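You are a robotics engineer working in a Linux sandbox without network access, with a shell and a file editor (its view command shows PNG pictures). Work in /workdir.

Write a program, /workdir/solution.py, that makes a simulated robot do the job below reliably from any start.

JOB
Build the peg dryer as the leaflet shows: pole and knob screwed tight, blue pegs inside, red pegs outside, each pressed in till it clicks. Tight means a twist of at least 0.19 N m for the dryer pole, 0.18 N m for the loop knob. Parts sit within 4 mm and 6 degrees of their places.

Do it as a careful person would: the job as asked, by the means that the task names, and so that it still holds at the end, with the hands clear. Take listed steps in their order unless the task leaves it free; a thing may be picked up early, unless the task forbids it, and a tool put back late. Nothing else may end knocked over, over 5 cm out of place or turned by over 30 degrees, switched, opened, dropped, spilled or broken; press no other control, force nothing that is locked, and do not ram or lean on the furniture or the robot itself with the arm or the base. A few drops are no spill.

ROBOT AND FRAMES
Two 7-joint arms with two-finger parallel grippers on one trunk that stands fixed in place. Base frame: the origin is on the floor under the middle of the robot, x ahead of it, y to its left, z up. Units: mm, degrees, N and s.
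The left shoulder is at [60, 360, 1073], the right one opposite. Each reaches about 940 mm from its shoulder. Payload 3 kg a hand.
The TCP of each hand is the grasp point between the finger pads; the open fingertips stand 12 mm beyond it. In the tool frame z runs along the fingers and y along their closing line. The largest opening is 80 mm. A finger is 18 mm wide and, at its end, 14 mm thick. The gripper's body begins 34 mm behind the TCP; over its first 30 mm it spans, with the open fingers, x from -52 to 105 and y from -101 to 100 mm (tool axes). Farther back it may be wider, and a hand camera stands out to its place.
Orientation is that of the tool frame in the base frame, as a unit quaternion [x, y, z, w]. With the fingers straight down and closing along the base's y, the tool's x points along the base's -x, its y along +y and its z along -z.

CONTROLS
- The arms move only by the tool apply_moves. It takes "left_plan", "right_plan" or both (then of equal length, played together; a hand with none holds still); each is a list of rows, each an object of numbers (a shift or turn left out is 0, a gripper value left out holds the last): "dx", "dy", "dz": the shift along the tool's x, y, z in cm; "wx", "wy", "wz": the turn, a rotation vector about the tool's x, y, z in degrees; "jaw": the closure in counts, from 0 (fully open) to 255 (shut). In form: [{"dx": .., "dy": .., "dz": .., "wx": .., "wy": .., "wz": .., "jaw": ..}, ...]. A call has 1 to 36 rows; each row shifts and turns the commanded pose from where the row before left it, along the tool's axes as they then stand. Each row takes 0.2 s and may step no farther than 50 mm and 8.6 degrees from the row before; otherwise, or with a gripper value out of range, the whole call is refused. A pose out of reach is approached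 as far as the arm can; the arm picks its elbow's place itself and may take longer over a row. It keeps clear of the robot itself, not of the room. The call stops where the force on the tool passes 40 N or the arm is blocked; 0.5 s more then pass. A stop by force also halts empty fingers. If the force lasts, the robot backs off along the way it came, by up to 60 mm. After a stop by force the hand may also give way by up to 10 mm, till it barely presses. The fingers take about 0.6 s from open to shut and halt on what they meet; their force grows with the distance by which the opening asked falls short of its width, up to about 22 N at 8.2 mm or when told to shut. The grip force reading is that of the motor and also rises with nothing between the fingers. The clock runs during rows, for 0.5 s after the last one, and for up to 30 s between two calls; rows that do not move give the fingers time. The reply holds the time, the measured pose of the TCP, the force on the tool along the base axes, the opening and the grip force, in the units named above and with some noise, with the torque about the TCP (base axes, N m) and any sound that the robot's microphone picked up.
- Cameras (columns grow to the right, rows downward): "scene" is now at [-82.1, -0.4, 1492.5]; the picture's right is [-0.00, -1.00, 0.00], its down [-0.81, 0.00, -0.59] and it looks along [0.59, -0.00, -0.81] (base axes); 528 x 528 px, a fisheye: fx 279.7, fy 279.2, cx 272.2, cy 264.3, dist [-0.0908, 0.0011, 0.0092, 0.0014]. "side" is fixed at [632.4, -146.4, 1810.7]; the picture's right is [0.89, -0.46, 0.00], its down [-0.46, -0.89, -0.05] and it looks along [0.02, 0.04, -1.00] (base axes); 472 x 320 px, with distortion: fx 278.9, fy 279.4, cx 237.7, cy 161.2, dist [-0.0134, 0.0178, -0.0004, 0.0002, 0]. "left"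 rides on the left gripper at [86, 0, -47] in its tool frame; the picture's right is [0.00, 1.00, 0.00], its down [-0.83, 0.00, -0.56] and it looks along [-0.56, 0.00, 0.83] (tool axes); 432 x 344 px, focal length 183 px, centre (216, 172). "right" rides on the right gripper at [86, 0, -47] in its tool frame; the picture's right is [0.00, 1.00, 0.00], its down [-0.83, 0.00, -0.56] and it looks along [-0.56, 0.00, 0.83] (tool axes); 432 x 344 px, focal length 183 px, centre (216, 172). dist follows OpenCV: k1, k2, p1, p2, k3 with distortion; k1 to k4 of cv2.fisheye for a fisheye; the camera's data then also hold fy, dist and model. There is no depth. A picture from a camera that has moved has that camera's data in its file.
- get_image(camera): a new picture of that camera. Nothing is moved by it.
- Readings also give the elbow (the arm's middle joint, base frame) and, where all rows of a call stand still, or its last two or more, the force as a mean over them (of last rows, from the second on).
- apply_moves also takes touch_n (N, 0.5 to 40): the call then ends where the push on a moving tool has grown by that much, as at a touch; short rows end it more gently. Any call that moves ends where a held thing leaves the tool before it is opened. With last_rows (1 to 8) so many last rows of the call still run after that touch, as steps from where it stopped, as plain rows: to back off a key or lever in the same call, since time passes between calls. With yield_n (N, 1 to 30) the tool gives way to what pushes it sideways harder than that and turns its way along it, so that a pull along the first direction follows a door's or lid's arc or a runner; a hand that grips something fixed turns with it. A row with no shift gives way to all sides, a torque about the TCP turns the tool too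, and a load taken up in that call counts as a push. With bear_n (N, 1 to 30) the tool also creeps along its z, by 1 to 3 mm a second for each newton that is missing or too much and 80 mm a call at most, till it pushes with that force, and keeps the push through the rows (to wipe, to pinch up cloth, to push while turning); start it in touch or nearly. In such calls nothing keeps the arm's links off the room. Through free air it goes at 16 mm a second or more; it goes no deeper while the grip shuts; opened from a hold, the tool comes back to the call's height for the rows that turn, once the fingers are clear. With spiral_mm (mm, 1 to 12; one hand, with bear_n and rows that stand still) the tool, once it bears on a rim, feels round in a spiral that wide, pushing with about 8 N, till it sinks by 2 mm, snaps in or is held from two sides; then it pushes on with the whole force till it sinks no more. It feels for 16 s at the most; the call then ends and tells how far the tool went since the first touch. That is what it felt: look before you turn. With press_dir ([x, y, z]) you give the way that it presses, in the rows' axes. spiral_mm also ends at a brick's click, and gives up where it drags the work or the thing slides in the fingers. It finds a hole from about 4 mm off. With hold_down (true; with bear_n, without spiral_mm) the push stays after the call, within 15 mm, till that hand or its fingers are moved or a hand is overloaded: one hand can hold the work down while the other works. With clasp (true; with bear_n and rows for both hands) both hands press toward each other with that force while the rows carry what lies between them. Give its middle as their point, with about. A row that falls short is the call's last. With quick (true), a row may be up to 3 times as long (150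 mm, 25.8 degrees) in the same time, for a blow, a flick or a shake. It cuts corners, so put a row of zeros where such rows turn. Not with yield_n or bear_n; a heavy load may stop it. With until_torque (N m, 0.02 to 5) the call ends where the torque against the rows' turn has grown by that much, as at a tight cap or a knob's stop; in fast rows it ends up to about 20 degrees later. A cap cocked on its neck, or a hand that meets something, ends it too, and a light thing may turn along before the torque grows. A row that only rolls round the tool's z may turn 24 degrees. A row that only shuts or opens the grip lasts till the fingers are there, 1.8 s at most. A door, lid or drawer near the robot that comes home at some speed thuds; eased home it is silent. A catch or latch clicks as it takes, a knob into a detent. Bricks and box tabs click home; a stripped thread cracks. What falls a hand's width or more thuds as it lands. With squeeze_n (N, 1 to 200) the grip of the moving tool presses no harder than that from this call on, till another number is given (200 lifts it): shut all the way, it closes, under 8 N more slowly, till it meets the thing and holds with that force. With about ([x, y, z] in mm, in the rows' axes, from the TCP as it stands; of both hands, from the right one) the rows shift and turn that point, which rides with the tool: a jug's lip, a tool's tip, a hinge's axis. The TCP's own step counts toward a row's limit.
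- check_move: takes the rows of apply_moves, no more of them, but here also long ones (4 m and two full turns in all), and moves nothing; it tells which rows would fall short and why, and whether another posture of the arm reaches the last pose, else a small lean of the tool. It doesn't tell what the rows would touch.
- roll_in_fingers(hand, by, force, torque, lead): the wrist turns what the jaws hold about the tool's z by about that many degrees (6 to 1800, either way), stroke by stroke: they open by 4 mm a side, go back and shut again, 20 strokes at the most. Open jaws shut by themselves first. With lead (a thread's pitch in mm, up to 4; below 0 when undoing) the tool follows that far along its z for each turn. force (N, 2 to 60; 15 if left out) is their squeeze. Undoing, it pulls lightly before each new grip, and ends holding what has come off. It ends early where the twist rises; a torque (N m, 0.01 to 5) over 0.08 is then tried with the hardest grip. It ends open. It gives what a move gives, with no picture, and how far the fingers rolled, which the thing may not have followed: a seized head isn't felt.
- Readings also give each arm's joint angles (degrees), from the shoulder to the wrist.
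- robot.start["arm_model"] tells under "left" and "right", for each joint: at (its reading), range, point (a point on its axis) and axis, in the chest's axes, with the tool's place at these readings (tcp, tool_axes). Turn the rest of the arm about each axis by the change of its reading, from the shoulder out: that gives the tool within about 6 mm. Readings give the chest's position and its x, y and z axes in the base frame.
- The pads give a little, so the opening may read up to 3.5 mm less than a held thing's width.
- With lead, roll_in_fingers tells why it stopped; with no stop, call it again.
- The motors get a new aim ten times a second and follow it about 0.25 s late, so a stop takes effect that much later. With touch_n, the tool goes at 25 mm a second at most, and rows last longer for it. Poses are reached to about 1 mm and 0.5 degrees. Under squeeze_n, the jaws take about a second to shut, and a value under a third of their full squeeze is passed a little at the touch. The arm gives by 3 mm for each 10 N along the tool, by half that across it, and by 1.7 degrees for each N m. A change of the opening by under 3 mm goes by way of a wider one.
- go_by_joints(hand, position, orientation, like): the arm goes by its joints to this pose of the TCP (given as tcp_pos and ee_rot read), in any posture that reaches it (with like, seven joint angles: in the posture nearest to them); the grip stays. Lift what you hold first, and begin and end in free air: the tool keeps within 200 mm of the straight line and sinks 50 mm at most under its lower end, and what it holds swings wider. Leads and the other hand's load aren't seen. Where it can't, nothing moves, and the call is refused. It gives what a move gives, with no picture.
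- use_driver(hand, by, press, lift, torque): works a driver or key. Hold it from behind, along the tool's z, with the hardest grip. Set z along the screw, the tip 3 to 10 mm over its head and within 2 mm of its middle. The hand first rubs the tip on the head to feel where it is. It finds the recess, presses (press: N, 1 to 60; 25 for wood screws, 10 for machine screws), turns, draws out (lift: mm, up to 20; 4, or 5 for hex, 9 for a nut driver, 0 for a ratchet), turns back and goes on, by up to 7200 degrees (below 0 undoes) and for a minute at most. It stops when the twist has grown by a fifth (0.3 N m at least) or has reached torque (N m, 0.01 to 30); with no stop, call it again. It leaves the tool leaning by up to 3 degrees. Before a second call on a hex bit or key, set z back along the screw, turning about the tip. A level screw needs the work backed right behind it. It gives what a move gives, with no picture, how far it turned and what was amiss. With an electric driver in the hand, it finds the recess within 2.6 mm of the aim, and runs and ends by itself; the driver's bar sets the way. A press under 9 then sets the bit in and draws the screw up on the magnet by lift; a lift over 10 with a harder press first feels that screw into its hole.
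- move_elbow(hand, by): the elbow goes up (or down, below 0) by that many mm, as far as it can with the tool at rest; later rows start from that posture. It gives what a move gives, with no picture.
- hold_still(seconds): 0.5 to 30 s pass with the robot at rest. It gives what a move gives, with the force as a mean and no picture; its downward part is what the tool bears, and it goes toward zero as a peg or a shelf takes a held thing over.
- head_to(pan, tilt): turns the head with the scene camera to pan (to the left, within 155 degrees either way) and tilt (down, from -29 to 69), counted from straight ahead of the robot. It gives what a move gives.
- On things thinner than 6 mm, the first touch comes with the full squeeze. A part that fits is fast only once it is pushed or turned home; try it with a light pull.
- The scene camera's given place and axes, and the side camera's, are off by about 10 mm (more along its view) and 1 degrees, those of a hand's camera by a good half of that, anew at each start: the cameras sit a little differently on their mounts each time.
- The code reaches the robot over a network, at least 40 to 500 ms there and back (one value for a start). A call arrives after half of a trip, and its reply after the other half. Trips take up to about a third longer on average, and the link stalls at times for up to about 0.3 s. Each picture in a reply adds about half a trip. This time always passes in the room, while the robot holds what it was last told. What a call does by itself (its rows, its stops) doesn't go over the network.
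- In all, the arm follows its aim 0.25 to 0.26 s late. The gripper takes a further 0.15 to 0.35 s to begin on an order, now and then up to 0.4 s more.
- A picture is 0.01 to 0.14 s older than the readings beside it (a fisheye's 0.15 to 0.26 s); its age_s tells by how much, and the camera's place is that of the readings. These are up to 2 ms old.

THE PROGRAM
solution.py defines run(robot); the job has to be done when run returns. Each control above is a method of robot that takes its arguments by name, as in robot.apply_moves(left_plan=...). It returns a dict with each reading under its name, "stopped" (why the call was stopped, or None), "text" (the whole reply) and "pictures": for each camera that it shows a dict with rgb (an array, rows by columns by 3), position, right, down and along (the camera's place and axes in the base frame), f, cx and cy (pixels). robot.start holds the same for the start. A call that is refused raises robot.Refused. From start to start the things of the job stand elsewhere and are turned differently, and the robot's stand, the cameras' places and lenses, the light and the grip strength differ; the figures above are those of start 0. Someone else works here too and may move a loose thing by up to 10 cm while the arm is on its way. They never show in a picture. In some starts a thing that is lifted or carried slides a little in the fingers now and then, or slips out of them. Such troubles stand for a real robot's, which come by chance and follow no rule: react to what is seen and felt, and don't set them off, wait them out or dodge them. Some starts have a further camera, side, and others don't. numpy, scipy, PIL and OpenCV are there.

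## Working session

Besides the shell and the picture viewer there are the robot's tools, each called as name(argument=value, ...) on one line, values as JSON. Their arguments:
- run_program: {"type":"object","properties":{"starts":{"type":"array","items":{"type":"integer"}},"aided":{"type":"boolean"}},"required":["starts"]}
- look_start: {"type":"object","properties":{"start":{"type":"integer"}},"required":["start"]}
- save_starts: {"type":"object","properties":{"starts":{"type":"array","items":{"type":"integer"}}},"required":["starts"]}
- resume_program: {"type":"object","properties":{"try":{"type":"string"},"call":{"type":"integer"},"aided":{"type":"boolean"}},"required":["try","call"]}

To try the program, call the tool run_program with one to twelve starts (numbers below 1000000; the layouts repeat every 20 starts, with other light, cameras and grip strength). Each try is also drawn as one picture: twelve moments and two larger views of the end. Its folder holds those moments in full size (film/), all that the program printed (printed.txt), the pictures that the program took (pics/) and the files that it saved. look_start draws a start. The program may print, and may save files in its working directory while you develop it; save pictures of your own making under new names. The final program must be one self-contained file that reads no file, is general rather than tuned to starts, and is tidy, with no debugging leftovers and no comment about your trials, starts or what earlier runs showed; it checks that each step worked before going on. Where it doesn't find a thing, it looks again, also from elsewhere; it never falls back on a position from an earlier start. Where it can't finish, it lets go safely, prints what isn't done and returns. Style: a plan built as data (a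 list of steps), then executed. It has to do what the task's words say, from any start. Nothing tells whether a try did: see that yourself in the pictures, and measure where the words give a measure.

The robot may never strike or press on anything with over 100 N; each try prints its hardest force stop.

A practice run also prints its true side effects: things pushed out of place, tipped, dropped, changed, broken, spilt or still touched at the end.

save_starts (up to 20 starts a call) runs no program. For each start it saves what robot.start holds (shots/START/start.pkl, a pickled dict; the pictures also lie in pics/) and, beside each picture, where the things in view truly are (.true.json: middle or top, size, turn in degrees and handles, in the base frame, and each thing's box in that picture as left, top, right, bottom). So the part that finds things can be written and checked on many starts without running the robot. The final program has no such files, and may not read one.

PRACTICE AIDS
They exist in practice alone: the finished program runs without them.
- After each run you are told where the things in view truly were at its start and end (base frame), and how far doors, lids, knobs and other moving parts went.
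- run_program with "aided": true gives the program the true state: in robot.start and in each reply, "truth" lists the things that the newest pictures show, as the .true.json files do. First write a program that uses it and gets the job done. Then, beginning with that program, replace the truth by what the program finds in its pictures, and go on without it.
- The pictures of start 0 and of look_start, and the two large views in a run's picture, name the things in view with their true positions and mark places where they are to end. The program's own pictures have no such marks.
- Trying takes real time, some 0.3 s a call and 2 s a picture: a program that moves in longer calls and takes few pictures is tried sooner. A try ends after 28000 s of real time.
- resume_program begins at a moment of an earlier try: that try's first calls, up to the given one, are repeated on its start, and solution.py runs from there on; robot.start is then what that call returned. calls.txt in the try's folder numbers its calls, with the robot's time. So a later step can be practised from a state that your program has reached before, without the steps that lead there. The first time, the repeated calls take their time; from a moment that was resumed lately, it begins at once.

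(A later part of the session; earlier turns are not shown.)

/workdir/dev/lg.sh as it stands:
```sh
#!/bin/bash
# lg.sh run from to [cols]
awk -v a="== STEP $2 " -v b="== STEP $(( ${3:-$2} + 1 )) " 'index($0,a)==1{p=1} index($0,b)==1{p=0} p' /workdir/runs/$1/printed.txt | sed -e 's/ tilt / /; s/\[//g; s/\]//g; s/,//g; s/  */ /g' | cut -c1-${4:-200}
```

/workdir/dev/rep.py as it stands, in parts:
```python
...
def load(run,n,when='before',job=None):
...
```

```bash
cd /workdir; dev/lg.sh 018_start3 4 5 130 | tail -78; dev/lg.sh 018_start5 5 5 130 | tail -16
```

```text
 #111 t230 R12 661.7 -31.3 909.1 yaw 120 60.0 F 0.1 -0.3 0.2 T -0.02 0.01 0.02 w 58.4 q7 -117.4 
 #112 t232 R2 660.8 -31.1 908.6 yaw 119 60.0 F 0.7 0.5 0.0 T -0.01 -0.03 -0.03 w 58.4 q7 -117.4 
 #113 t232 R2 659.8 -29.9 908.4 yaw 119 60.0 F -0.2 -0.8 0.1 T -0.01 -0.02 0.01 w 58.4 q7 -117.4 
 #114 t234 R2 659.9 -30.0 908.4 yaw 119 60.0 F 0.0 -0.2 -0.1 T 0.01 -0.02 0.02 w 58.4 q7 -117.4 
 #115 t234 R1 659.9 -30.0 908.4 yaw 119 60.0 F 0.5 0.1 -0.1 T -0.05 -0.03 -0.03 w 58.4 q7 -117.4 
 #116 t235 R1 659.9 -29.9 908.4 yaw 119 60.0 F 0.9 -0.1 0.2 T 0.04 -0.02 0.0 w 58.4 q7 -117.4 
 #117 t236 R1 659.9 -30.0 908.4 yaw 119 60.0 F 0.5 0.2 -0.2 T 0.0 -0.01 -0.01 w 58.4 q7 -117.4 
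 #118 t237 R1 659.9 -29.9 908.4 yaw 119 60.0 F -0.1 -0.4 -0.4 T -0.02 0.03 0.01 w 58.4 q7 -117.4 
 #119 t239 R1 660.2 -30.4 908.3 yaw 119 59.9 F -0.4 -0.1 0.6 T 0.01 -0.02 -0.02 w 35.1 q7 -117.3 
 #120 t240 R2 659.8 -31.4 908.7 yaw 113 60.1 F 1.3 -1.5 0.1 T 0.0 0.03 0.15 w 35.1 q7 -117.3 
 #121 t241 R1 658.7 -30.6 908.6 yaw 108 59.9 F -1.9 -2.2 -2.7 T -0.03 -0.03 0.01 w 35.1 q7 -117.3 
 #122 t242 R2 659.6 -29.4 908.7 yaw 101 60.1 F -2.1 0.6 -3.5 T 0.08 0.03 -0.01 w 35.1 q7 -117.7 
 #123 t244 R2 660.4 -30.2 909.0 yaw 94 60.1 F 0.6 0.2 -7.4 T -0.03 0.05 0.01 w 35.1 q7 -118.8 
 #124 t244 R2 660.5 -29.8 908.6 yaw 87 60.2 F 0.0 -1.0 -5.9 T 0.05 0.01 0.01 w 35.1 q7 -120.8 
 #125 t246 R2 660.6 -31.0 908.8 yaw 80 60.1 F 1.9 -0.9 -4.4 T 0.1 -0.06 -0.01 w 35.1 q7 -124.0 
 #126 t247 R2 661.0 -30.5 908.8 yaw 73 60.1 F 0.2 -0.3 -5.4 T 0.03 -0.02 -0.01 w 35.1 q7 -129.7 
 #127 t249 R1 661.1 -30.7 907.4 yaw 73 60.1 F 0.3 0.1 -0.1 T -0.03 0.02 0.03 w 57.9 q7 -129.8 
 #128 t252 R14 658.6 -31.8 909.2 yaw 120 60.1 F -0.6 -0.1 0.8 T 0.01 0.01 0.01 w 57.9 q7 -117.8 
 #129 t254 R2 659.7 -31.0 909.4 yaw 120 60.0 F -0.1 -0.6 -0.3 T 0.03 0.02 0.01 w 57.9 q7 -117.6 
 #130 t254 R1 659.7 -31.0 909.5 yaw 120 60.0 F -0.5 0.1 0.4 T 0.0 0.02 0.01 w 57.9 q7 -117.6 
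 #131 t255 R1 659.7 -31.0 909.4 yaw 120 60.0 F -0.2 0.4 -0.2 T -0.04 -0.01 0.05 w 57.9 q7 -117.6 
 #132 t256 R1 659.7 -31.0 909.4 yaw 120 60.0 F -0.8 -0.2 0.1 T -0.03 -0.02 0.05 w 57.9 q7 -117.6 
 #133 t257 R1 659.7 -31.0 909.4 yaw 120 60.0 F 0.0 0.4 0.0 T -0.01 0.0 0.03 w 57.9 q7 -117.6 
 #134 t259 R1 660.5 -30.7 909.2 yaw 119 60.1 F 4.2 1.1 0.2 T -0.01 0.05 0.03 w 34.9 q7 -117.5 
 #135 t260 R2 659.7 -31.7 909.3 yaw 113 60.2 F 3.4 1.7 -0.3 T 0.07 0.0 0.24 w 34.9 q7 -117.4 
 #136 t260 R1 659.7 -31.8 909.3 yaw 113 60.2 F 2.4 -0.8 0.1 T 0.01 -0.01 0.17 w 34.9 q7 -117.4 
 #137 t261 R1 659.7 -31.7 909.3 yaw 113 60.2 F 1.8 0.1 -0.1 T 0.02 0.01 0.21 w 34.9 q7 -117.4 
 #138 t262 R1 659.7 -31.7 909.3 yaw 113 60.2 F 2.5 -1.4 -0.7 T -0.04 -0.02 0.21 w 34.9 q7 -117.4 
 #139 t263 R1 658.7 -30.1 909.3 yaw 109 60.3 F -1.2 1.2 0.8 T -0.02 0.01 0.27 w 34.9 q7 -117.5 
 #140 t264 R1 658.9 -30.1 909.3 yaw 109 60.1 F -1.3 2.7 0.1 T 0.03 0.02 0.16 w 34.9 q7 -117.4 
 #141 t265 R1 658.9 -30.1 909.3 yaw 109 60.1 F -0.8 1.3 -0.4 T 0.01 0.0 0.2 w 34.9 q7 -117.4 
 #142 t266 R1 658.9 -30.1 909.3 yaw 109 60.1 F -1.6 1.7 0.1 T 0.04 0.0 0.13 w 34.9 q7 -117.4 
 #143 t267 R2 660.0 -31.4 909.4 yaw 103 60.2 F -0.2 -2.3 -0.6 T 0.04 -0.03 0.23 w 34.9 q7 -117.7 
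 #144 t268 R1 659.8 -30.9 909.1 yaw 100 60.1 F 2.6 1.5 0.4 T -0.05 -0.06 0.33 w 34.9 q7 -118.0 
 #145 t269 R1 660.0 -31.1 909.1 yaw 100 60.2 F 1.4 -1.0 -3.4 T -0.05 -0.07 0.15 w 34.9 q7 -118.0 
 #146 t270 R1 660.0 -31.0 909.1 yaw 100 60.0 F 0.6 -1.2 -4.2 T -0.02 -0.06 0.05 w 34.9 q7 -118.0 
 #147 t271 R1 660.0 -30.9 909.1 yaw 100 60.1 F -0.3 -1.2 -4.0 T -0.01 -0.05 0.04 w 34.9 q7 -118.0 
 #148 t272 R2 660.1 -30.8 909.1 yaw 93 60.3 F -1.7 -0.4 -5.5 T 0.05 0.02 0.0 w 34.9 q7 -119.3 
 #149 t273 R2 659.6 -31.0 909.1 yaw 86 60.0 F -0.7 -0.5 -4.8 T -0.03 -0.03 -0.06 w 34.9 q7 -121.2 
 #150 t274 R2 660.7 -31.5 909.7 yaw 78 59.9 F -0.3 0.2 -7.3 T 0.05 -0.1 0.03 w 34.9 q7 -124.1 
 #151 t275 R2 660.6 -30.7 909.8 yaw 72 60.1 F 0.9 -1.5 -5.5 T -0.02 -0.02 -0.07 w 34.9 q7 -130.5 
 #152 t278 R1 661.0 -31.3 908.2 yaw 72 60.3 F -0.4 0.0 0.1 T -0.01 0.05 0.0 w 57.8 q7 -130.4 
 #153 t282 R15 659.7 -31.5 910.6 yaw 120 59.9 F -0.3 -0.4 -0.7 T -0.01 -0.01 0.0 w 57.8 q7 -117.1 
 #154 t283 R2 659.6 -31.5 909.8 yaw 120 60.0 F -0.3 -0.2 -0.2 T -0.03 -0.01 -0.02 w 57.8 q7 -117.2 
 #155 t284 R2 659.7 -31.5 909.8 yaw 120 60.0 F -0.8 -0.5 0.0 T 0.02 0.0 0.02 w 57.8 q7 -117.2 
 #156 t285 R2 659.7 -31.5 909.8 yaw 120 60.0 F -0.2 -0.3 -0.3 T 0.03 -0.01 0.01 w 57.8 q7 -117.2 
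 #157 t286 R1 659.7 -31.5 909.8 yaw 120 60.0 F -0.7 -0.3 -0.3 T 0.04 0.0 0.02 w 57.8 q7 -117.2 
 #158 t287 R1 660.0 -30.6 909.7 yaw 120 60.0 F -0.2 0.2 0.3 T -0.01 -0.02 0.02 w 57.8 q7 -117.1 
 #159 t288 R1 659.9 -30.4 909.6 yaw 120 60.0 F 0.0 0.9 -0.1 T -0.02 -0.01 -0.01 w 57.8 q7 -117.1 
 #160 t288 R1 659.9 -30.4 909.6 yaw 120 60.0 F 0.6 -0.1 0.9 T -0.01 -0.03 0.02 w 57.8 q7 -117.1 
 #161 t290 R1 659.9 -30.5 909.6 yaw 120 60.0 F -3.8 -0.9 -0.2 T -0.06 -0.01 -0.03 w 34.8 q7 -117.1 
 #162 t291 R2 659.6 -29.9 909.6 yaw 113 60.1 F 0.5 0.3 0.6 T -0.08 0.02 0.3 w 34.8 q7 -117.1 
 #163 t292 R1 659.6 -29.9 909.6 yaw 113 60.0 F -0.2 -0.4 -0.3 T -0.14 0.1 0.11 w 34.8 q7 -117.0 
 #164 t293 R1 659.6 -30.0 909.6 yaw 113 60.1 F -0.1 0.4 0.9 T 0.03 0.0 0.38 w 34.8 q7 -117.0 
 #165 t294 R1 659.6 -30.0 909.6 yaw 113 60.1 F -0.5 -0.3 -0.1 T -0.15 0.14 0.06 w 34.8 q7 -117.0 
 #166 t295 R1 660.0 -31.3 909.7 yaw 109 60.0 F 1.2 0.5 0.2 T 0.03 -0.03 0.24 w 34.8 q7 -117.1 
 #167 t296 R1 660.0 -31.2 909.7 yaw 109 60.0 F 0.7 -1.2 -0.9 T -0.01 0.0 0.21 w 34.8 q7 -117.0 
 #168 t297 R1 660.0 -31.2 909.7 yaw 109 60.0 F 0.5 -1.2 -1.0 T 0.01 0.03 0.19 w 34.8 q7 -117.0 
 #169 t298 R1 660.0 -31.2 909.7 yaw 109 60.0 F 0.1 -0.5 0.1 T 0.0 -0.01 0.19 w 34.8 q7 -117.0 
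 #170 t299 R1 660.0 -29.6 909.5 yaw 106 60.2 F 0.0 0.5 -2.3 T 0.06 -0.01 0.2 w 34.8 q7 -117.2 
 #171 t300 R1 660.0 -31.1 909.4 yaw 102 59.9 F 1.5 -0.2 0.3 T 0.15 -0.08 0.24 w 34.8 q7 -117.4 
 #172 t300 R1 659.9 -31.0 909.4 yaw 102 59.7 F 1.1 -1.6 0.1 T 0.05 -0.08 0.21 w 34.8 q7 -117.3 
 #173 t301 R1 659.8 -30.9 909.4 yaw 102 59.9 F 1.4 -1.5 0.5 T 0.05 -0.06 0.14 w 34.8 q7 -117.3 
 #174 t302 R1 659.8 -30.9 909.4 yaw 102 59.7 F 0.4 -1.7 -0.3 T 0.03 -0.06 0.07 w 34.8 q7 -117.3 
 #175 t304 R2 660.2 -30.4 909.5 yaw 96 60.0 F -0.1 3.5 -0.5 T 0.06 -0.01 0.1 w 34.8 q7 -118.1 
 #176 t306 R2 660.7 -32.2 909.6 yaw 90 60.0 F 2.1 -2.7 -0.1 T -0.05 0.04 0.26 w 34.8 q7 -119.5 
 #177 t307 R1 660.7 -32.2 909.6 yaw 90 60.1 F 2.4 -1.4 -0.4 T 0.0 -0.03 0.28 w 34.8 q7 -119.5 
 #178 t308 R1 660.7 -32.2 909.6 yaw 90 60.1 F 2.6 -2.1 1.5 T 0.0 0.06 0.25 w 34.8 q7 -119.5 
 #179 t308 R1 660.7 -32.2 909.6 yaw 90 60.1 F 1.6 -2.8 0.6 T 0.04 0.02 0.26 w 34.8 q7 -119.5 
 #180 t309 R1 659.7 -31.6 909.4 yaw 88 60.0 F 1.9 -1.6 1.7 T -0.02 -0.22 0.51 w 34.8 q7 -119.9 
 #181 t310 R1 659.7 -31.6 909.4 yaw 88 60.0 F 2.0 -1.0 2.4 T -0.05 -0.2 0.34 w 34.8 q7 -119.9 
 #182 t311 R1 659.6 -31.6 909.4 yaw 88 60.0 F 2.9 -0.9 2.7 T -0.02 -0.33 0.4 w 34.8 q7 -119.9 
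 #183 t312 R1 659.6 -31.6 909.4 yaw 88 60.0 F 3.2 -1.7 1.9 T 0.0 -0.29 0.5 w 34.8 q7 -119.9 
 #184 t313 R1 659.1 -30.5 909.2 yaw 88 60.0 F -0.7 -0.2 -1.6 T -0.01 0.0 0.02 w 57.7 q7 -120.1 
pole tightened with 0.40 N m
 #185 t314 R1 659.1 -30.4 909.2 yaw 88 60.0 F 0.0 -0.1 0.2 T 0.03 -0.02 0.01 w 57.7 q7 -120.1 
 #186 t316 R7 657.9 -82.9 939.8 yaw 88 60.0 F 0.1 1.2 -0.1 T -0.04 -0.01 0.01 w 57.7 q7 -119.7 
done: tighten the pole
 #154 t315 R1 659.9 -32.1 907.7 yaw 92 60.3 F -0.4 1.2 -0.1 T -0.04 0.01 0.33 w 34.8 q7 -116.6 
 #155 t316 R1 659.9 -32.2 907.7 yaw 92 60.3 F 0.0 2.9 -0.1 T 0.03 0.03 0.23 w 34.8 q7 -116.6 
 #156 t318 R1 659.9 -32.2 907.7 yaw 92 60.3 F -0.4 2.6 0.5 T 0.03 -0.02 0.22 w 34.8 q7 -116.6 
 #157 t319 R1 659.9 -32.2 907.7 yaw 92 60.3 F -1.0 2.7 0.3 T 0.09 0.0 0.16 w 34.8 q7 -116.6 
 #158 t320 R1 659.8 -32.4 907.7 yaw 90 60.3 F 2.2 1.3 1.3 T -0.05 -0.01 0.27 w 34.8 q7 -117.2 
 #159 t321 R1 659.8 -32.4 907.7 yaw 90 60.2 F -0.4 0.3 -0.5 T 0.04 -0.06 0.16 w 34.8 q7 -117.1 
 #160 t322 R1 659.8 -32.4 907.7 yaw 90 60.2 F 0.3 0.3 -0.8 T -0.02 -0.07 0.16 w 34.8 q7 -117.1 
 #161 t323 R1 659.8 -32.4 907.7 yaw 90 60.2 F 1.2 0.5 0.2 T -0.01 -0.06 0.27 w 34.8 q7 -117.1 
 #162 t325 R1 659.4 -31.9 907.8 yaw 87 60.1 F -1.9 -1.2 -3.6 T 0.04 -0.01 0.07 w 34.8 q7 -117.7 
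 #163 t326 R2 660.7 -31.5 907.6 yaw 80 60.0 F -0.1 -0.1 -7.6 T -0.01 0.03 0.02 w 34.8 q7 -120.0 
 #164 t328 R2 660.5 -32.2 907.9 yaw 73 60.1 F 0.0 0.1 -5.6 T -0.07 -0.09 0.04 w 34.8 q7 -124.3 
 #165 t330 R1 659.6 -32.2 907.0 yaw 73 60.1 F -0.5 0.0 0.4 T -0.03 0.02 0.01 w 57.9 q7 -124.1 
pole tightened with 0.28 N m
 #166 t331 R1 659.7 -32.2 907.0 yaw 73 60.0 F -0.4 -1.2 -0.3 T -0.02 0.0 0.0 w 57.9 q7 -124.3 
 #167 t334 R7 643.2 -82.9 938.4 yaw 73 60.0 F 0.3 0.1 -0.2 T 0.01 -0.01 -0.03 w 57.9 q7 -123.1 
done: tighten the pole
```

```bash
cd /workdir; python - <<'E'
import pickle,glob
for run in ('018_start3','018_start5','018_start2','018_start4'):
    print(run)
    for f in sorted(glob.glob('runs/%s/v*.pkl'%run)):
        r=pickle.load(open(f,'rb'))
        t={x['name']:x for x in r['truth'] or []}
        if 'weighted foot' in t and 'dryer pole' in t and 'pole' in r['after']['built']:
            k=t.get('loop knob')
            s=(t['weighted foot'].get('yaw',t['weighted foot'].get('turn')),t['dryer pole'].get('yaw'),k and k.get('yaw'))
            if s!=globals().get('p'): print('  ',r['n'],s,t['dryer pole']['centre'], k and k['centre'])
            p=s
print(t['dryer pole'])
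E
```

```text
018_start3
   109 (-102.0, -40.0, -92.0) [660.0, -31.0, 870.0] [630.0, 314.0, 770.0]
   189 (151.0, -165.0, -92.0) [660.0, -33.0, 870.0] [630.0, 314.0, 770.0]
018_start5
   107 (-92.0, -14.0, -89.0) [660.0, -33.0, 870.0] [626.0, 315.0, 770.0]
   170 (-110.0, -50.0, -89.0) [660.0, -33.0, 870.0] [626.0, 315.0, 770.0]
   317 (-110.0, -50.0, 58.0) [660.0, -33.0, 870.0] [659.0, -34.0, 1017.0]
   368 (-110.0, -50.0, 69.0) [660.0, -33.0, 870.0] [660.0, -32.0, 975.0]
   486 (-120.0, -59.0, 9.0) [664.0, -35.0, 870.0] [664.0, -35.0, 975.0]
018_start2
   115 (-166.0, -101.0, -90.0) [661.0, -33.0, 870.0] [613.0, 325.0, 770.0]
   157 (-178.0, -133.0, -90.0) [661.0, -31.0, 870.0] [613.0, 325.0, 770.0]
   294 (-178.0, -133.0, 61.0) [662.0, -31.0, 870.0] [659.0, -30.0, 1017.0]
   350 (-178.0, -133.0, 67.0) [661.0, -31.0, 870.0] [662.0, -31.0, 975.0]
   396 (170.0, -145.0, 8.0) [662.0, -30.0, 870.0] [662.0, -30.0, 975.0]
018_start4
   168 (-101.0, 116.0, -90.0) [661.0, -31.0, 870.0] [630.0, 330.0, 770.0]
   202 (-101.0, 102.0, -90.0) [661.0, -31.0, 870.0] [630.0, 330.0, 770.0]
{'name': 'dryer pole', 'centre': [661.0, -31.0, 870.0], 'size': [36.0, 36.0, 197.0], 'yaw': 102.0, 'tilt': 0, 'foot_top_z': [771.0, 968.0]}
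```

```bash
cd /workdir; dev/lg.sh 018_start2 11 11 190 | head -44; grep -n "tightened\|: the\|: there\|: no " runs/018_start{3,4,5}/printed.txt | cut -c1-200
```

```text
== STEP 11 put arm 4 in (call 235 t 487 cpu 60)
 #236 t495 L26 842.0 258.8 836.3 yaw -91 15.7 F 0.6 0.0 0.1 T -0.01 0.0 0.0 w 44.0 q7 -109.2 
 #237 look left
 locate arm moved 0.47 score 0.99 {'arm': 0.89} 856.71 309.26 751.07 -90.18 (est-true 0.5 -0.7 -0.4 0)
 #238 t500 L16 856.2 258.5 776.4 yaw -91 15.7 F 0.2 0.0 1.0 T 0.03 0.01 -0.01 w 44.0 q7 -107.1 
 #239 look left
 locate arm moved 0.15 score 0.85 {'arm': 0.97} 856.64 309.12 751.07 -90.28 (est-true 0.4 -0.9 -0.4 0)
 #240 t502 L1 856.2 258.6 776.3 yaw -91 15.7 F 0.0 -0.3 0.6 T -0.02 0.0 0.03 w 23.1 q7 -107.1 
 #241 t505 L6 857.2 258.5 786.0 yaw -91 15.7 F 0.3 -0.7 -1.7 T 0.0 0.01 0.06 w 23.1 q7 -107.0 
 #242 look left
 load scan 0.69 0. 0. 0. {'arm': 0.87} hold-anchor 0.12 0.95 -0.01 -0.5 0.21 -0.36 (est-true 0.4 -0.2 -0.4 0) 0.4s
 #243 t507 L4 785.5 260.7 784.3 yaw -91 15.3 F -0.2 -0.1 -0.3 T -0.01 0.0 -0.01 w 23.1 q7 -117.1 
 #244 t510 L6 TOUCH 786.6 259.9 776.4 yaw -91 15.4 F 0.1 0.3 0.2 T 0.02 -0.06 0.01 w 23.1 q7 -117.0 
 #245 t511 L1 786.6 259.9 776.4 yaw -91 15.4 F 0.3 -1.2 0.8 T -0.02 -0.06 -0.01 w 44.0 q7 -117.0 
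 #246 t514 L7 770.0 259.8 834.2 yaw -91 15.4 F 0.6 0.7 -0.4 T 0.01 0.01 -0.01 w 44.0 q7 -117.3 
 #247 t515 L4 786.9 293.6 842.0 yaw -90 0.3 F 0.2 -0.6 -0.1 T 0.0 -0.03 0.0 w 38.2 q7 -109.2 
 #248 look left
 locate arm moved 1.63 score 0.96 {'arm': 1.0} 787.38 310.64 751.08 -90.57 (est-true -0.2 -0.4 -0.4 0)
 #249 t520 L16 787.9 292.7 781.4 yaw -91 0.3 F 0.0 1.4 -0.6 T -0.03 -0.03 0.0 w 38.2 q7 -110.1 
 #250 look left
 locate arm moved 0.21 score 0.92 {'arm': 0.96} 787.55 310.72 750.98 -90.56 (est-true 0. -0.3 -0.5 0)
 #251 t523 L1 788.0 292.7 781.4 yaw -91 0.3 F 1.3 -0.1 -0.2 T 0.02 -0.01 0.02 w 21.1 q7 -110.1 
 #252 t525 L8 788.6 292.1 814.4 yaw -91 0.3 F 0.3 -0.1 0.6 T -0.02 0.01 -0.03 w 21.0 q7 -109.8 
 #253 look left
 load scan 0.83 -2. 0. 0. {'arm': 0.93} hold-anchor -0.54 -0. -0.34 0.13 0.17 0.06 (est-true -0.4 -0.3 -1.1 0) 0.2s
 #254 t531 L17 650.1 -65.7 988.8 yaw -108 0.2 F -0.1 0.0 -0.8 T 0.03 0.01 -0.02 w 21.0 q7 -92.7 
 #255 look left
 load scan 0.85 -1. 0. 0. {'arm': 0.88} hold-anchor -0.26 -0.01 -0.22 0.24 -0.01 -0.01 (est-true -0.6 -0.1 -0.6 0) 0.3s
 dryer 0.3s table 748.12 {'foot': 0.98 'dish': 0.69 'pole': 0.71 'hub': 0.83 'arm': 0.98} ft661.3 -31.1 dh662.5 -30.6 pe661.5 -31.4 hb661.2 -31.7 910.3 -17.2 0.4 a1677.6 -37.1 915.8 -17.2 3.
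 #256 t535 L7 649.4 -65.6 969.8 yaw -108 0.2 F -0.4 -0.5 -0.2 T 0.04 0.01 0.04 w 21.0 q7 -93.3 
 #257 look left
 load scan 0.87 -3. 1. 0. {'arm': 0.95} hold-anchor -0.4 0.02 -0.35 0.16 0.12 0.02 (est-true -0.4 -0.2 -0.6 0) 0.3s
 dryer 0.6s table 748.10 {'foot': 0.99 'dish': 0.7 'pole': 0.69 'hub': 0.77 'arm': 0.97} ft661.2 -31.3 dh662.5 -30.6 pe661.6 -31. hb661.2 -31.8 910.3 -16.8 0.6 a1677.5 -37.1 915.9 -17.2 3.5 
 #258 t538 L2 650.2 -66.1 966.7 yaw -107 0.2 F 0.0 0.9 0.3 T 0.03 -0.02 0.01 w 21.0 q7 -92.8 
 #259 t539 L2 650.2 -66.1 966.8 yaw -107 0.2 F -0.3 0.2 0.0 T 0.0 0.0 -0.03 w 21.0 q7 -92.8 
 #260 t540 L2 650.1 -66.0 965.8 yaw -107 0.2 F 0.1 -0.2 -0.6 T -0.01 0.02 0.02 w 21.0 q7 -92.8 
 #261 t543 L9 TOUCH 650.7 -66.3 945.2 yaw -107 0.3 F 0.1 0.3 -0.3 T 0.04 -0.04 -0.01 w 21.0 q7 -93.3 
 lowered arm 4 off -0.02 -0.31 -0.01 in tool -0.3 0.07
 #262 t545 L1 650.7 -66.4 945.2 yaw -107 0.3 F -0.6 0.1 0.5 T -0.01 0.03 -0.03 w 37.8 q7 -93.3 
 #263 t547 L6 650.1 -64.3 1003.3 yaw -107 0.3 F 0.8 0.5 -0.5 T -0.03 0.03 0.0 w 37.8 q7 -92.1 
 #264 look left
 dryer 0.3s table 748.10 {'foot': 0.98 'dish': 0.7 'pole': 0.7 'hub': 0.9 'arm': 0.97} ft661.2 -31.1 dh661.9 -30.5 pe661.7 -30.8 hb661.4 -31.7 910.3 -17.1 0.6 a1677.8 -37.1 915.9 -17.3 3.4 a
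 seated arm 4 True score 0.90 0. 0. 0.5 0. 0. 0. (est-true -0.4 0.3 -1. 3)
done: put arm 4 in
runs/018_start3/printed.txt:169:  #106 t219 R15 TOUCH [661.0, -30.8, 936.3] yaw -2 tilt 0.5 F [-0.9, 0.6, 1.0] T [0.06, 0.05, 0.16] w 11.6 q7 33.2 >> stopped in row 13 (right hand): the torque grew by
runs/018_start3/printed.txt:252:pole tightened with 0.40 N m
runs/018_start3/printed.txt:311:put arm 1 in: there is no way to bring the arm 1 to its place
runs/018_start3/printed.txt:313:put arm 1 in: there is no way to bring the arm 1 to its place
runs/018_start3/printed.txt:315:put arm 1 in: there is no way to bring the arm 1 to its place
runs/018_start3/printed.txt:317:put arm 1 in: there is no way to bring the arm 1 to its place
runs/018_start3/printed.txt:319:put arm 1 in: there is no way to bring the arm 1 to its place
runs/018_start4/printed.txt:132:  #74 t155 R13 TOUCH [661.1, -29.9, 978.8] yaw -150 tilt 0.5 F [0.0, 0.6, 0.2] T [-0.01, -0.01, 0.0] w 0.2 q7 -164.2 >> stopped in row 13 (right hand): the held thing l
runs/018_start4/printed.txt:133:screw the pole on: the part slipped out of the fingers
runs/018_start4/printed.txt:204:screw the pole on: the pole does not go in
runs/018_start4/printed.txt:239:  #165 t298 R15 TOUCH [660.1, -30.5, 936.8] yaw -4 tilt 0.3 F [-1.2, -0.1, 0.1] T [0.03, -0.01, -0.04] w 11.5 q7 39.8 >> stopped in row 13 (right hand): the torque grew
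runs/018_start4/printed.txt:276:pole tightened with 0.32 N m
runs/018_start4/printed.txt:493:screw the knob on: there is no way to bring the knob to its place
runs/018_start4/printed.txt:495:screw the knob on: there is no way to bring the knob to its place
runs/018_start4/printed.txt:497:screw the knob on: there is no way to bring the knob to its place
runs/018_start4/printed.txt:499:screw the knob on: there is no way to bring the knob to its place
runs/018_start4/printed.txt:501:screw the knob on: there is no way to bring the knob to its place
runs/018_start5/printed.txt:167:  #104 t250 R15 TOUCH [661.7, -33.1, 935.6] yaw 1 tilt 0.1 F [1.3, -2.2, -0.1] T [-0.02, 0.06, 0.1] w 11.5 q7 31.4 >> stopped in row 13 (right hand): the torque grew by
runs/018_start5/printed.txt:233:pole tightened with 0.28 N m
runs/018_start5/printed.txt:522:  #365 t751 L15 TOUCH [660.3, -32.7, 968.5] yaw -71 tilt 0.2 F [-0.1, 0.6, -0.2] T [-0.02, 0.03, 0.02] w 29.5 q7 -62.1 >> stopped in row 8 (left hand): the torque grew 
runs/018_start5/printed.txt:643:knob tightened with 0.24 N m
runs/018_start5/printed.txt:735:  #540 t1016 R1 TOUCH [629.8, -321.3, 823.3] yaw -45 tilt 0.3 F [-1.3, 1.0, 1.6] T [-0.06, 0.03, -0.03] w 30.6 q7 9.2 >> stopped in row 1 (right hand): the force on the
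runs/018_start5/printed.txt:736:press in the blue peg on arm 3: stopped in row 1 (right hand): the force on the tool passed its limit at 40 N (the readings are from after the stop); the commanded pose
runs/018_start5/printed.txt:868:press in the red peg on arm 3: the red peg is no longer where it was
runs/018_start5/printed.txt:904:press in the red peg on arm 3: the red peg on arm 3 did not click
```

```bash
cd /workdir; grep -h -o "stopped in row[^|]*" runs/0*/printed.txt | sed -e 's/[0-9]\+/N/g' | sort | uniq -c | sort -rn | cut -c1-420 | head -20; grep -h -o "heard[^|]*" runs/0*/printed.txt | sort | uniq -c; python - <<'E'
import pickle
st=pickle.load(open('/workdir/shots/0/start.pkl','rb'))
print([k for k in st]); print(st['text'][:1500])
E
```

```text
     31 stopped in row N (right hand): the force on the tool changed by as much as was asked; the commanded pose now lies on the row's line, as far along as the tool got
     26 stopped in row N (left hand): the force on the tool changed by as much as was asked; the commanded pose now lies on the row's line, as far along as the tool got
      5 stopped in row N (right hand): the torque grew by the amount asked; the commanded pose is now the measured one
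      4 stopped in row N (right hand): the force on the tool passed its limit at N N (the readings are from after the stop); the commanded pose is now the measured one
      3 stopped in row N (left hand): the torque grew by the amount asked; the commanded pose is now the measured one
      1 stopped in row N (right hand): the held thing left the tool; the commanded pose is now the measured one
      1 stopped in row N (left hand): the held thing left the tool; the commanded pose is now the measured one
      1 stopped in row N (left hand): it sank and bears again, or is held from two sides; the commanded pose is now the measured one
     18 heard: snap
      5 heard: thud
['stopped', 'text', 'time', 'left_tcp_pos', 'left_ee_rot', 'left_ft_force', 'left_torque', 'left_width', 'left_grip_force', 'left_joint angles', 'left_elbow', 'right_tcp_pos', 'right_ee_rot', 'right_ft_force', 'right_torque', 'right_width', 'right_grip_force', 'right_joint angles', 'right_elbow', 'chest position', 'chest axes', 'head pan, tilt', 'pictures', 'arm_model']
time: 0.0
left_tcp_pos: [667.4, 183.2, 1081.5]
left_ee_rot: [0.0, 1.0, 0.0, 0.0]
left_ft_force: [-0.9, 1.0, -0.6]
left_torque: [0.02, -0.04, 0.0]
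left_width: 80.0
left_grip_force: 0.1
left_joint angles: [12.6, 14.4, 4.1, 98.1, -1.1, 67.6, 16.9]
left_elbow: [213.8, 321.8, 1359.1]
right_tcp_pos: [436.5, -338.3, 1035.6]
right_ee_rot: [0.0, 1.0, 0.0, 0.0]
right_ft_force: [-0.7, -0.1, -0.1]
right_torque: [-0.01, -0.02, -0.03]
right_width: 79.9
right_grip_force: 0.1
right_joint angles: [1.6, -27.9, 1.6, 152.2, 0.9, 55.7, 2.5]
right_elbow: [-16.2, -360.4, 1392.5]
chest position: [0.0, -0.0, 1073.0]
chest axes: [[1.0, 0.0, 0.0], [0.0, 1.0, 0.0], [0.0, 0.0, 1.0]]
head pan, tilt: [-0.3, 54.1]
```

```bash
cd /workdir; ls; cat src/a_geom.py
```

```text
dev
pics
runs
shots
solution.py
src
start0
"""Builds the peg dryer with two arms.

Every part is a small solid model.  The hand cameras find the parts by their outlines and
measure them by their edges; each part is then gripped, measured in the fingers, carried
over its place and seated by touch.  PLAN, at the end, lists the steps.
"""
import functools
import itertools
from collections import namedtuple

import cv2
import numpy as np
from scipy.spatial.transform import Rotation

inv = np.linalg.inv
norm = np.linalg.norm


class Trouble(Exception):
    """Something did not go as planned; the step is tried again from what is known now."""


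# ----------------------------------------------------------------------------------------
# Poses: 4 x 4 matrices, in mm and degrees

def shift(x=0.0, y=0.0, z=0.0):
    pose = np.eye(4)
    pose[:3, 3] = x, y, z
    return pose


def turn(x=0.0, y=0.0, z=0.0):
    pose = np.eye(4)
    pose[:3, :3] = cv2.Rodrigues(np.radians([x, y, z]))[0]
    return pose


def down(yaw, pitch=0.0):
    """Fingers down, the camera looking along yaw; pitch swings the fingertips that way."""
    return turn(z=yaw) @ turn(y=180 - pitch)


def about(frame, motion):
    """A motion given in the frame's axes, as a motion in the base frame."""
    return frame @ motion @ inv(frame)


def moved(pose, points):
    return points @ np.swapaxes(pose[..., :3, :3], -1, -2) + pose[..., None, :3, 3]


def place_of(pose):
    return pose[:3, 3]


def rotvec(pose):
    return Rotation.from_matrix(pose[:3, :3]).as_rotvec(degrees=True)


def yaw_of(pose):
    return np.degrees(np.arctan2(pose[1, 0] - pose[0, 1], pose[0, 0] + pose[1, 1]))


def tilt_of(pose):
    return np.degrees(np.arccos(np.clip(pose[2, 2], -1, 1)))


def wrap(angle, period=360.0):
    return (angle + period / 2) % period - period / 2


def steps(reach, step):
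    count = int(round(reach / step))
    return np.arange(-count, count + 1) * step


def grid(x=(0,), y=(0,), z=(0,), wx=(0,), wy=(0,), wz=(0,)):
    """All combinations of the given shifts and turns, one a row."""
    return np.stack(np.meshgrid(x, y, z, wx, wy, wz), -1).reshape(-1, 6).astype(float)


def motions(rows):
    stack = np.tile(np.eye(4), (len(rows), 1, 1))
    stack[:, :3, :3] = Rotation.from_rotvec(rows[:, 3:], degrees=True).as_matrix()
    stack[:, :3, 3] = rows[:, :3]
    return stack


# ----------------------------------------------------------------------------------------
# Solid models.  Edge samples are rows of a point and the edge's direction there.

SPACING = 2.5
SKIN = 0.25


def line(a, b):
    a, b = np.array(a, float), np.array(b, float)
    count = max(1, int(norm(b - a) / SPACING))
    along = (np.arange(count)[:, None] + 1) / (count + 1)
    return np.hstack([a + along * (b - a), np.tile((b - a) / norm(b - a), (count, 1))])


def ring(radius, z):
    angle = np.linspace(0, 2 * np.pi, max(20, int(2 * np.pi * radius / SPACING)), endpoint=False)
    c, s = np.cos(angle), np.sin(angle)
    return np.c_[radius * c, radius * s, z + 0 * c, -s, c, 0 * c]


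def slab(low, high, eye, rays):
    a, b = (low - eye) / (rays + 1e-9), (high - eye) / (rays + 1e-9)
    return np.minimum(a, b), np.maximum(a, b)


class Solid:
    """A convex solid in its own frame, with holes right through it."""

    def __init__(self, at, holes):
        self.at = np.eye(4) if at is None else at
        self.back = inv(self.at)
        self.holes = holes

    def crossing(self, eye, rays, grow):
        """Where the rays from the eye enter and leave, in ray lengths."""
        return self.span(moved(self.back, eye[None])[0], rays @ self.at[:3, :3], grow)

    def hides(self, eye, rays, filled):
        enter, leave = self.crossing(eye, rays, -SKIN)
        leave = leave if filled else np.minimum(leave, 1)
        hidden = (enter > 0) & (enter < leave)
        for hole in () if filled else self.holes:
            first, last = hole.crossing(eye, rays, SKIN)
            hidden &= (first > enter) | (last < leave)
        return hidden

    def distance(self, points):
        outside = self.outside(moved(self.back, points))
        return norm(np.maximum(outside, 0), axis=-1) + np.minimum(outside.max(-1), 0)

    def edges(self, eye=None):
        rows = self.corners
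        if eye is not None:
            rows = np.vstack([rows, *self.flanks(moved(self.back, eye[None])[0])])
        rows = np.hstack([moved(self.at, rows[:, :3]), rows[:, 3:] @ self.at[:3, :3].T])
        return np.vstack([rows] + [hole.edges() for hole in self.holes])


class Block(Solid):
    def __init__(self, x, y, z, at=None, holes=()):
        super().__init__(at, holes)
        self.low, self.high = np.array([x, y, z], float).T
        pairs = itertools.combinations(np.array(list(itertools.product(x, y, z))), 2)
        self.corners = np.vstack([line(a, b) for a, b in pairs if np.count_nonzero(a != b) == 1])

    def span(self, eye, rays, grow):
        enter, leave = slab(self.low - grow, self.high + grow, eye, rays)
        return enter.max(1), leave.min(1)

    def outside(self, points):
        return np.maximum(self.low - points, points - self.high)

    def flanks(self, eye):
        return []


class Rod(Solid):
    """A cylinder along z, or a cone where the lower radius is given.  Rims are the ends that show as edges."""

    def __init__(self, radius, z, lower=None, at=None, holes=(), rims=(0, 1)):
        super().__init__(at, holes)
        self.z, self.radii = z, (lower or radius, radius)
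        self.corners = np.vstack([np.zeros((0, 6))] + [ring(self.radii[end], z[end]) for end in rims])

    def span(self, eye, rays, grow):
        enter, leave = slab(self.z[0] - grow, self.z[1] + grow, eye[2], rays[:, 2])
        square = (rays[:, :2] ** 2).sum(1) + 1e-9
        middle = -(rays[:, :2] @ eye[:2]) / square
        half = middle ** 2 - (eye[:2] @ eye[:2] - (min(self.radii) + grow) ** 2) / square
        half = np.sign(half) * np.sqrt(np.abs(half))
        return np.maximum(enter, middle - half), np.minimum(leave, middle + half)

    def outside(self, points):
        x, y, z = np.moveaxis(points, -1, 0)
        return np.stack([np.hypot(x, y) - max(self.radii), np.maximum(self.z[0] - z, z - self.z[1])], -1)

    def flanks(self, eye):
        """The two lines along which the sight grazes the mantle."""
        slope = (self.radii[1] - self.radii[0]) / (self.z[1] - self.z[0])
        cosine = (self.radii[0] + slope * (eye[2] - self.z[0])) / (norm(eye[:2]) + 1e-9)
        if abs(cosine) >= 1:
            return []
        angles = np.arctan2(eye[1], eye[0]) + np.arccos(cosine) * np.array([-1, 1])
        return [line(*[(r * np.cos(a), r * np.sin(a), h) for r, h in zip(self.radii, self.z)]) for a in angles]


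def box(x, y, z, **more):
    """A block centred on the z axis."""
    return Block((-x / 2, x / 2), (-y / 2, y / 2), z, **more)


def tube(radius, bore, z):
    return Rod(radius, z, holes=[Rod(bore, z)])


class Shape:
    """Solids, the colour that shows them, and the turn after which they look the same (0: any)."""

    def __init__(self, solids, colour=None, period=0):
        self.solids, self.colour, self.period = solids, colour, period
        self.points = np.vstack([solid.edges(eye)[:, :3] for solid in solids for eye in np.eye(3)[:2] * 1e3])
        self.points = self.points[np.unique(np.round(self.points / 3), axis=0, return_index=True)[1]]
        self.core = np.vstack([(rim[::3] + rim.mean(0)) / 2 for rim in (s.edges(np.full(3, 1e3))[:, :3] for s in solids)])
        self.middle = (self.points.min(0) + self.points.max(0)) / 2
        self.radius = norm(self.points - self.middle, axis=1).max()
        self.height = self.points[:, 2].max()


class Body:
    def __init__(self, kind, pose, shape=None):
        self.kind, self.pose, self.shape = kind, pose, shape or SHAPES[kind]

    @property
    def middle(self):
        return moved(self.pose, self.shape.middle[None])[0]

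    @property
    def points(self):
        return moved(self.pose, self.shape.points)

    def copy(self, pose=None):
        return Body(self.kind, self.pose if pose is None else pose, self.shape)

    def hides(self, eye, points, filled=False):
        """Which points lie behind the body, or with filled, anywhere within its outline."""
        local = moved(inv(self.pose), np.vstack([eye, points]))
        eye, rays = local[0], local[1:] - local[0]
        hidden = np.zeros(len(rays), bool)
        near = norm(np.cross(self.shape.middle - eye, rays), axis=1) < self.shape.radius * norm(rays, axis=1)
        if near.any():
            hidden[near] = np.any([solid.hides(eye, rays[near], filled) for solid in self.shape.solids], 0)
        return hidden

    def distance(self, points):
        local = moved(inv(self.pose), points)
        return np.min([solid.distance(local) for solid in self.shape.solids], 0)


PEG = [Rod(6, (0, 7), lower=3.2, rims=[0]), Rod(6, (7, 42), rims=[]), Rod(6.9, (41.7, 54)), Rod(10, (54, 64.3)),
       Rod(8.5, (64.3, 66), lower=10, rims=[1])]
SOCKETS = [box(10.8, 10.8, (0, 22), at=turn(z=a) @ shift(18)) for a in (0, 90, 180, 270)]
LOOP = [Rod(3, (-4, 4), at=shift(z=27) @ turn(y=a) @ shift(12.2), rims=[]) for a in range(-216, 37, 36)]
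SHAPES = {
    "foot": Shape([Rod(76, (0.8, 12.4)), Rod(13.8, (14, 20.5)), Rod(4.8, (21.8, 35.4))], "white"),
    "dish": Shape([tube(69.9, 66.4, (0.5, 17.8)), tube(66.4, 14.8, (1.5, 3))], "teal"),
    "pole": Shape([Rod(15.9, (0.8, 14.6)), Rod(11, (16, 134)), Rod(18, (137, 139.8)), Rod(5.9, (140, 180.5)),
                   Rod(3.7, (181.5, 196.5))], "white"),
    "hub": Shape([box(56, 56, (0, 22), holes=SOCKETS + [Rod(6.5, (0, 22))])], "teal", 90),
    "arm": Shape([Block((-6, 116), (-11, 11), (17, 29), holes=[Rod(7.4, (17, 29), at=shift(x)) for x in (55, 101)]),
                  box(10, 10, (0, 17))], "white", 360),
    "disc": Shape([tube(26.8, 6.5, (0.6, 8.5))], "teal"),
    "knob": Shape([Rod(15.1, (0.8, 17.8))] + LOOP, "white", 180),
    "blue peg": Shape(PEG, "blue"),
    "red peg": Shape(PEG, "red"),
}


@functools.lru_cache(None)
def gripper_shape(width):
    """The hand in the tool frame, with the fingers that far apart."""
    solids = [box(52, 202, (-64, -34)), box(64, 206, (-104, -64)), Block((-52, -26), (-18, 18), (-80, -40)),
              Block((32, 106), (-14, 14), (-84, -34)), Rod(48, (-270, -104))]
    for side in (turn(), turn(z=180)):
        at = side @ shift(y=width / 2)
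        solids += [Block((-9.5, 9.5), (0, 14.5), (-6, 12), at), Block((-10, 10), (4, 19), (-18, -6), at),
                   Block((-11, 11), (4, 25), (-34, -18), at)]
    return Shape(solids)
```

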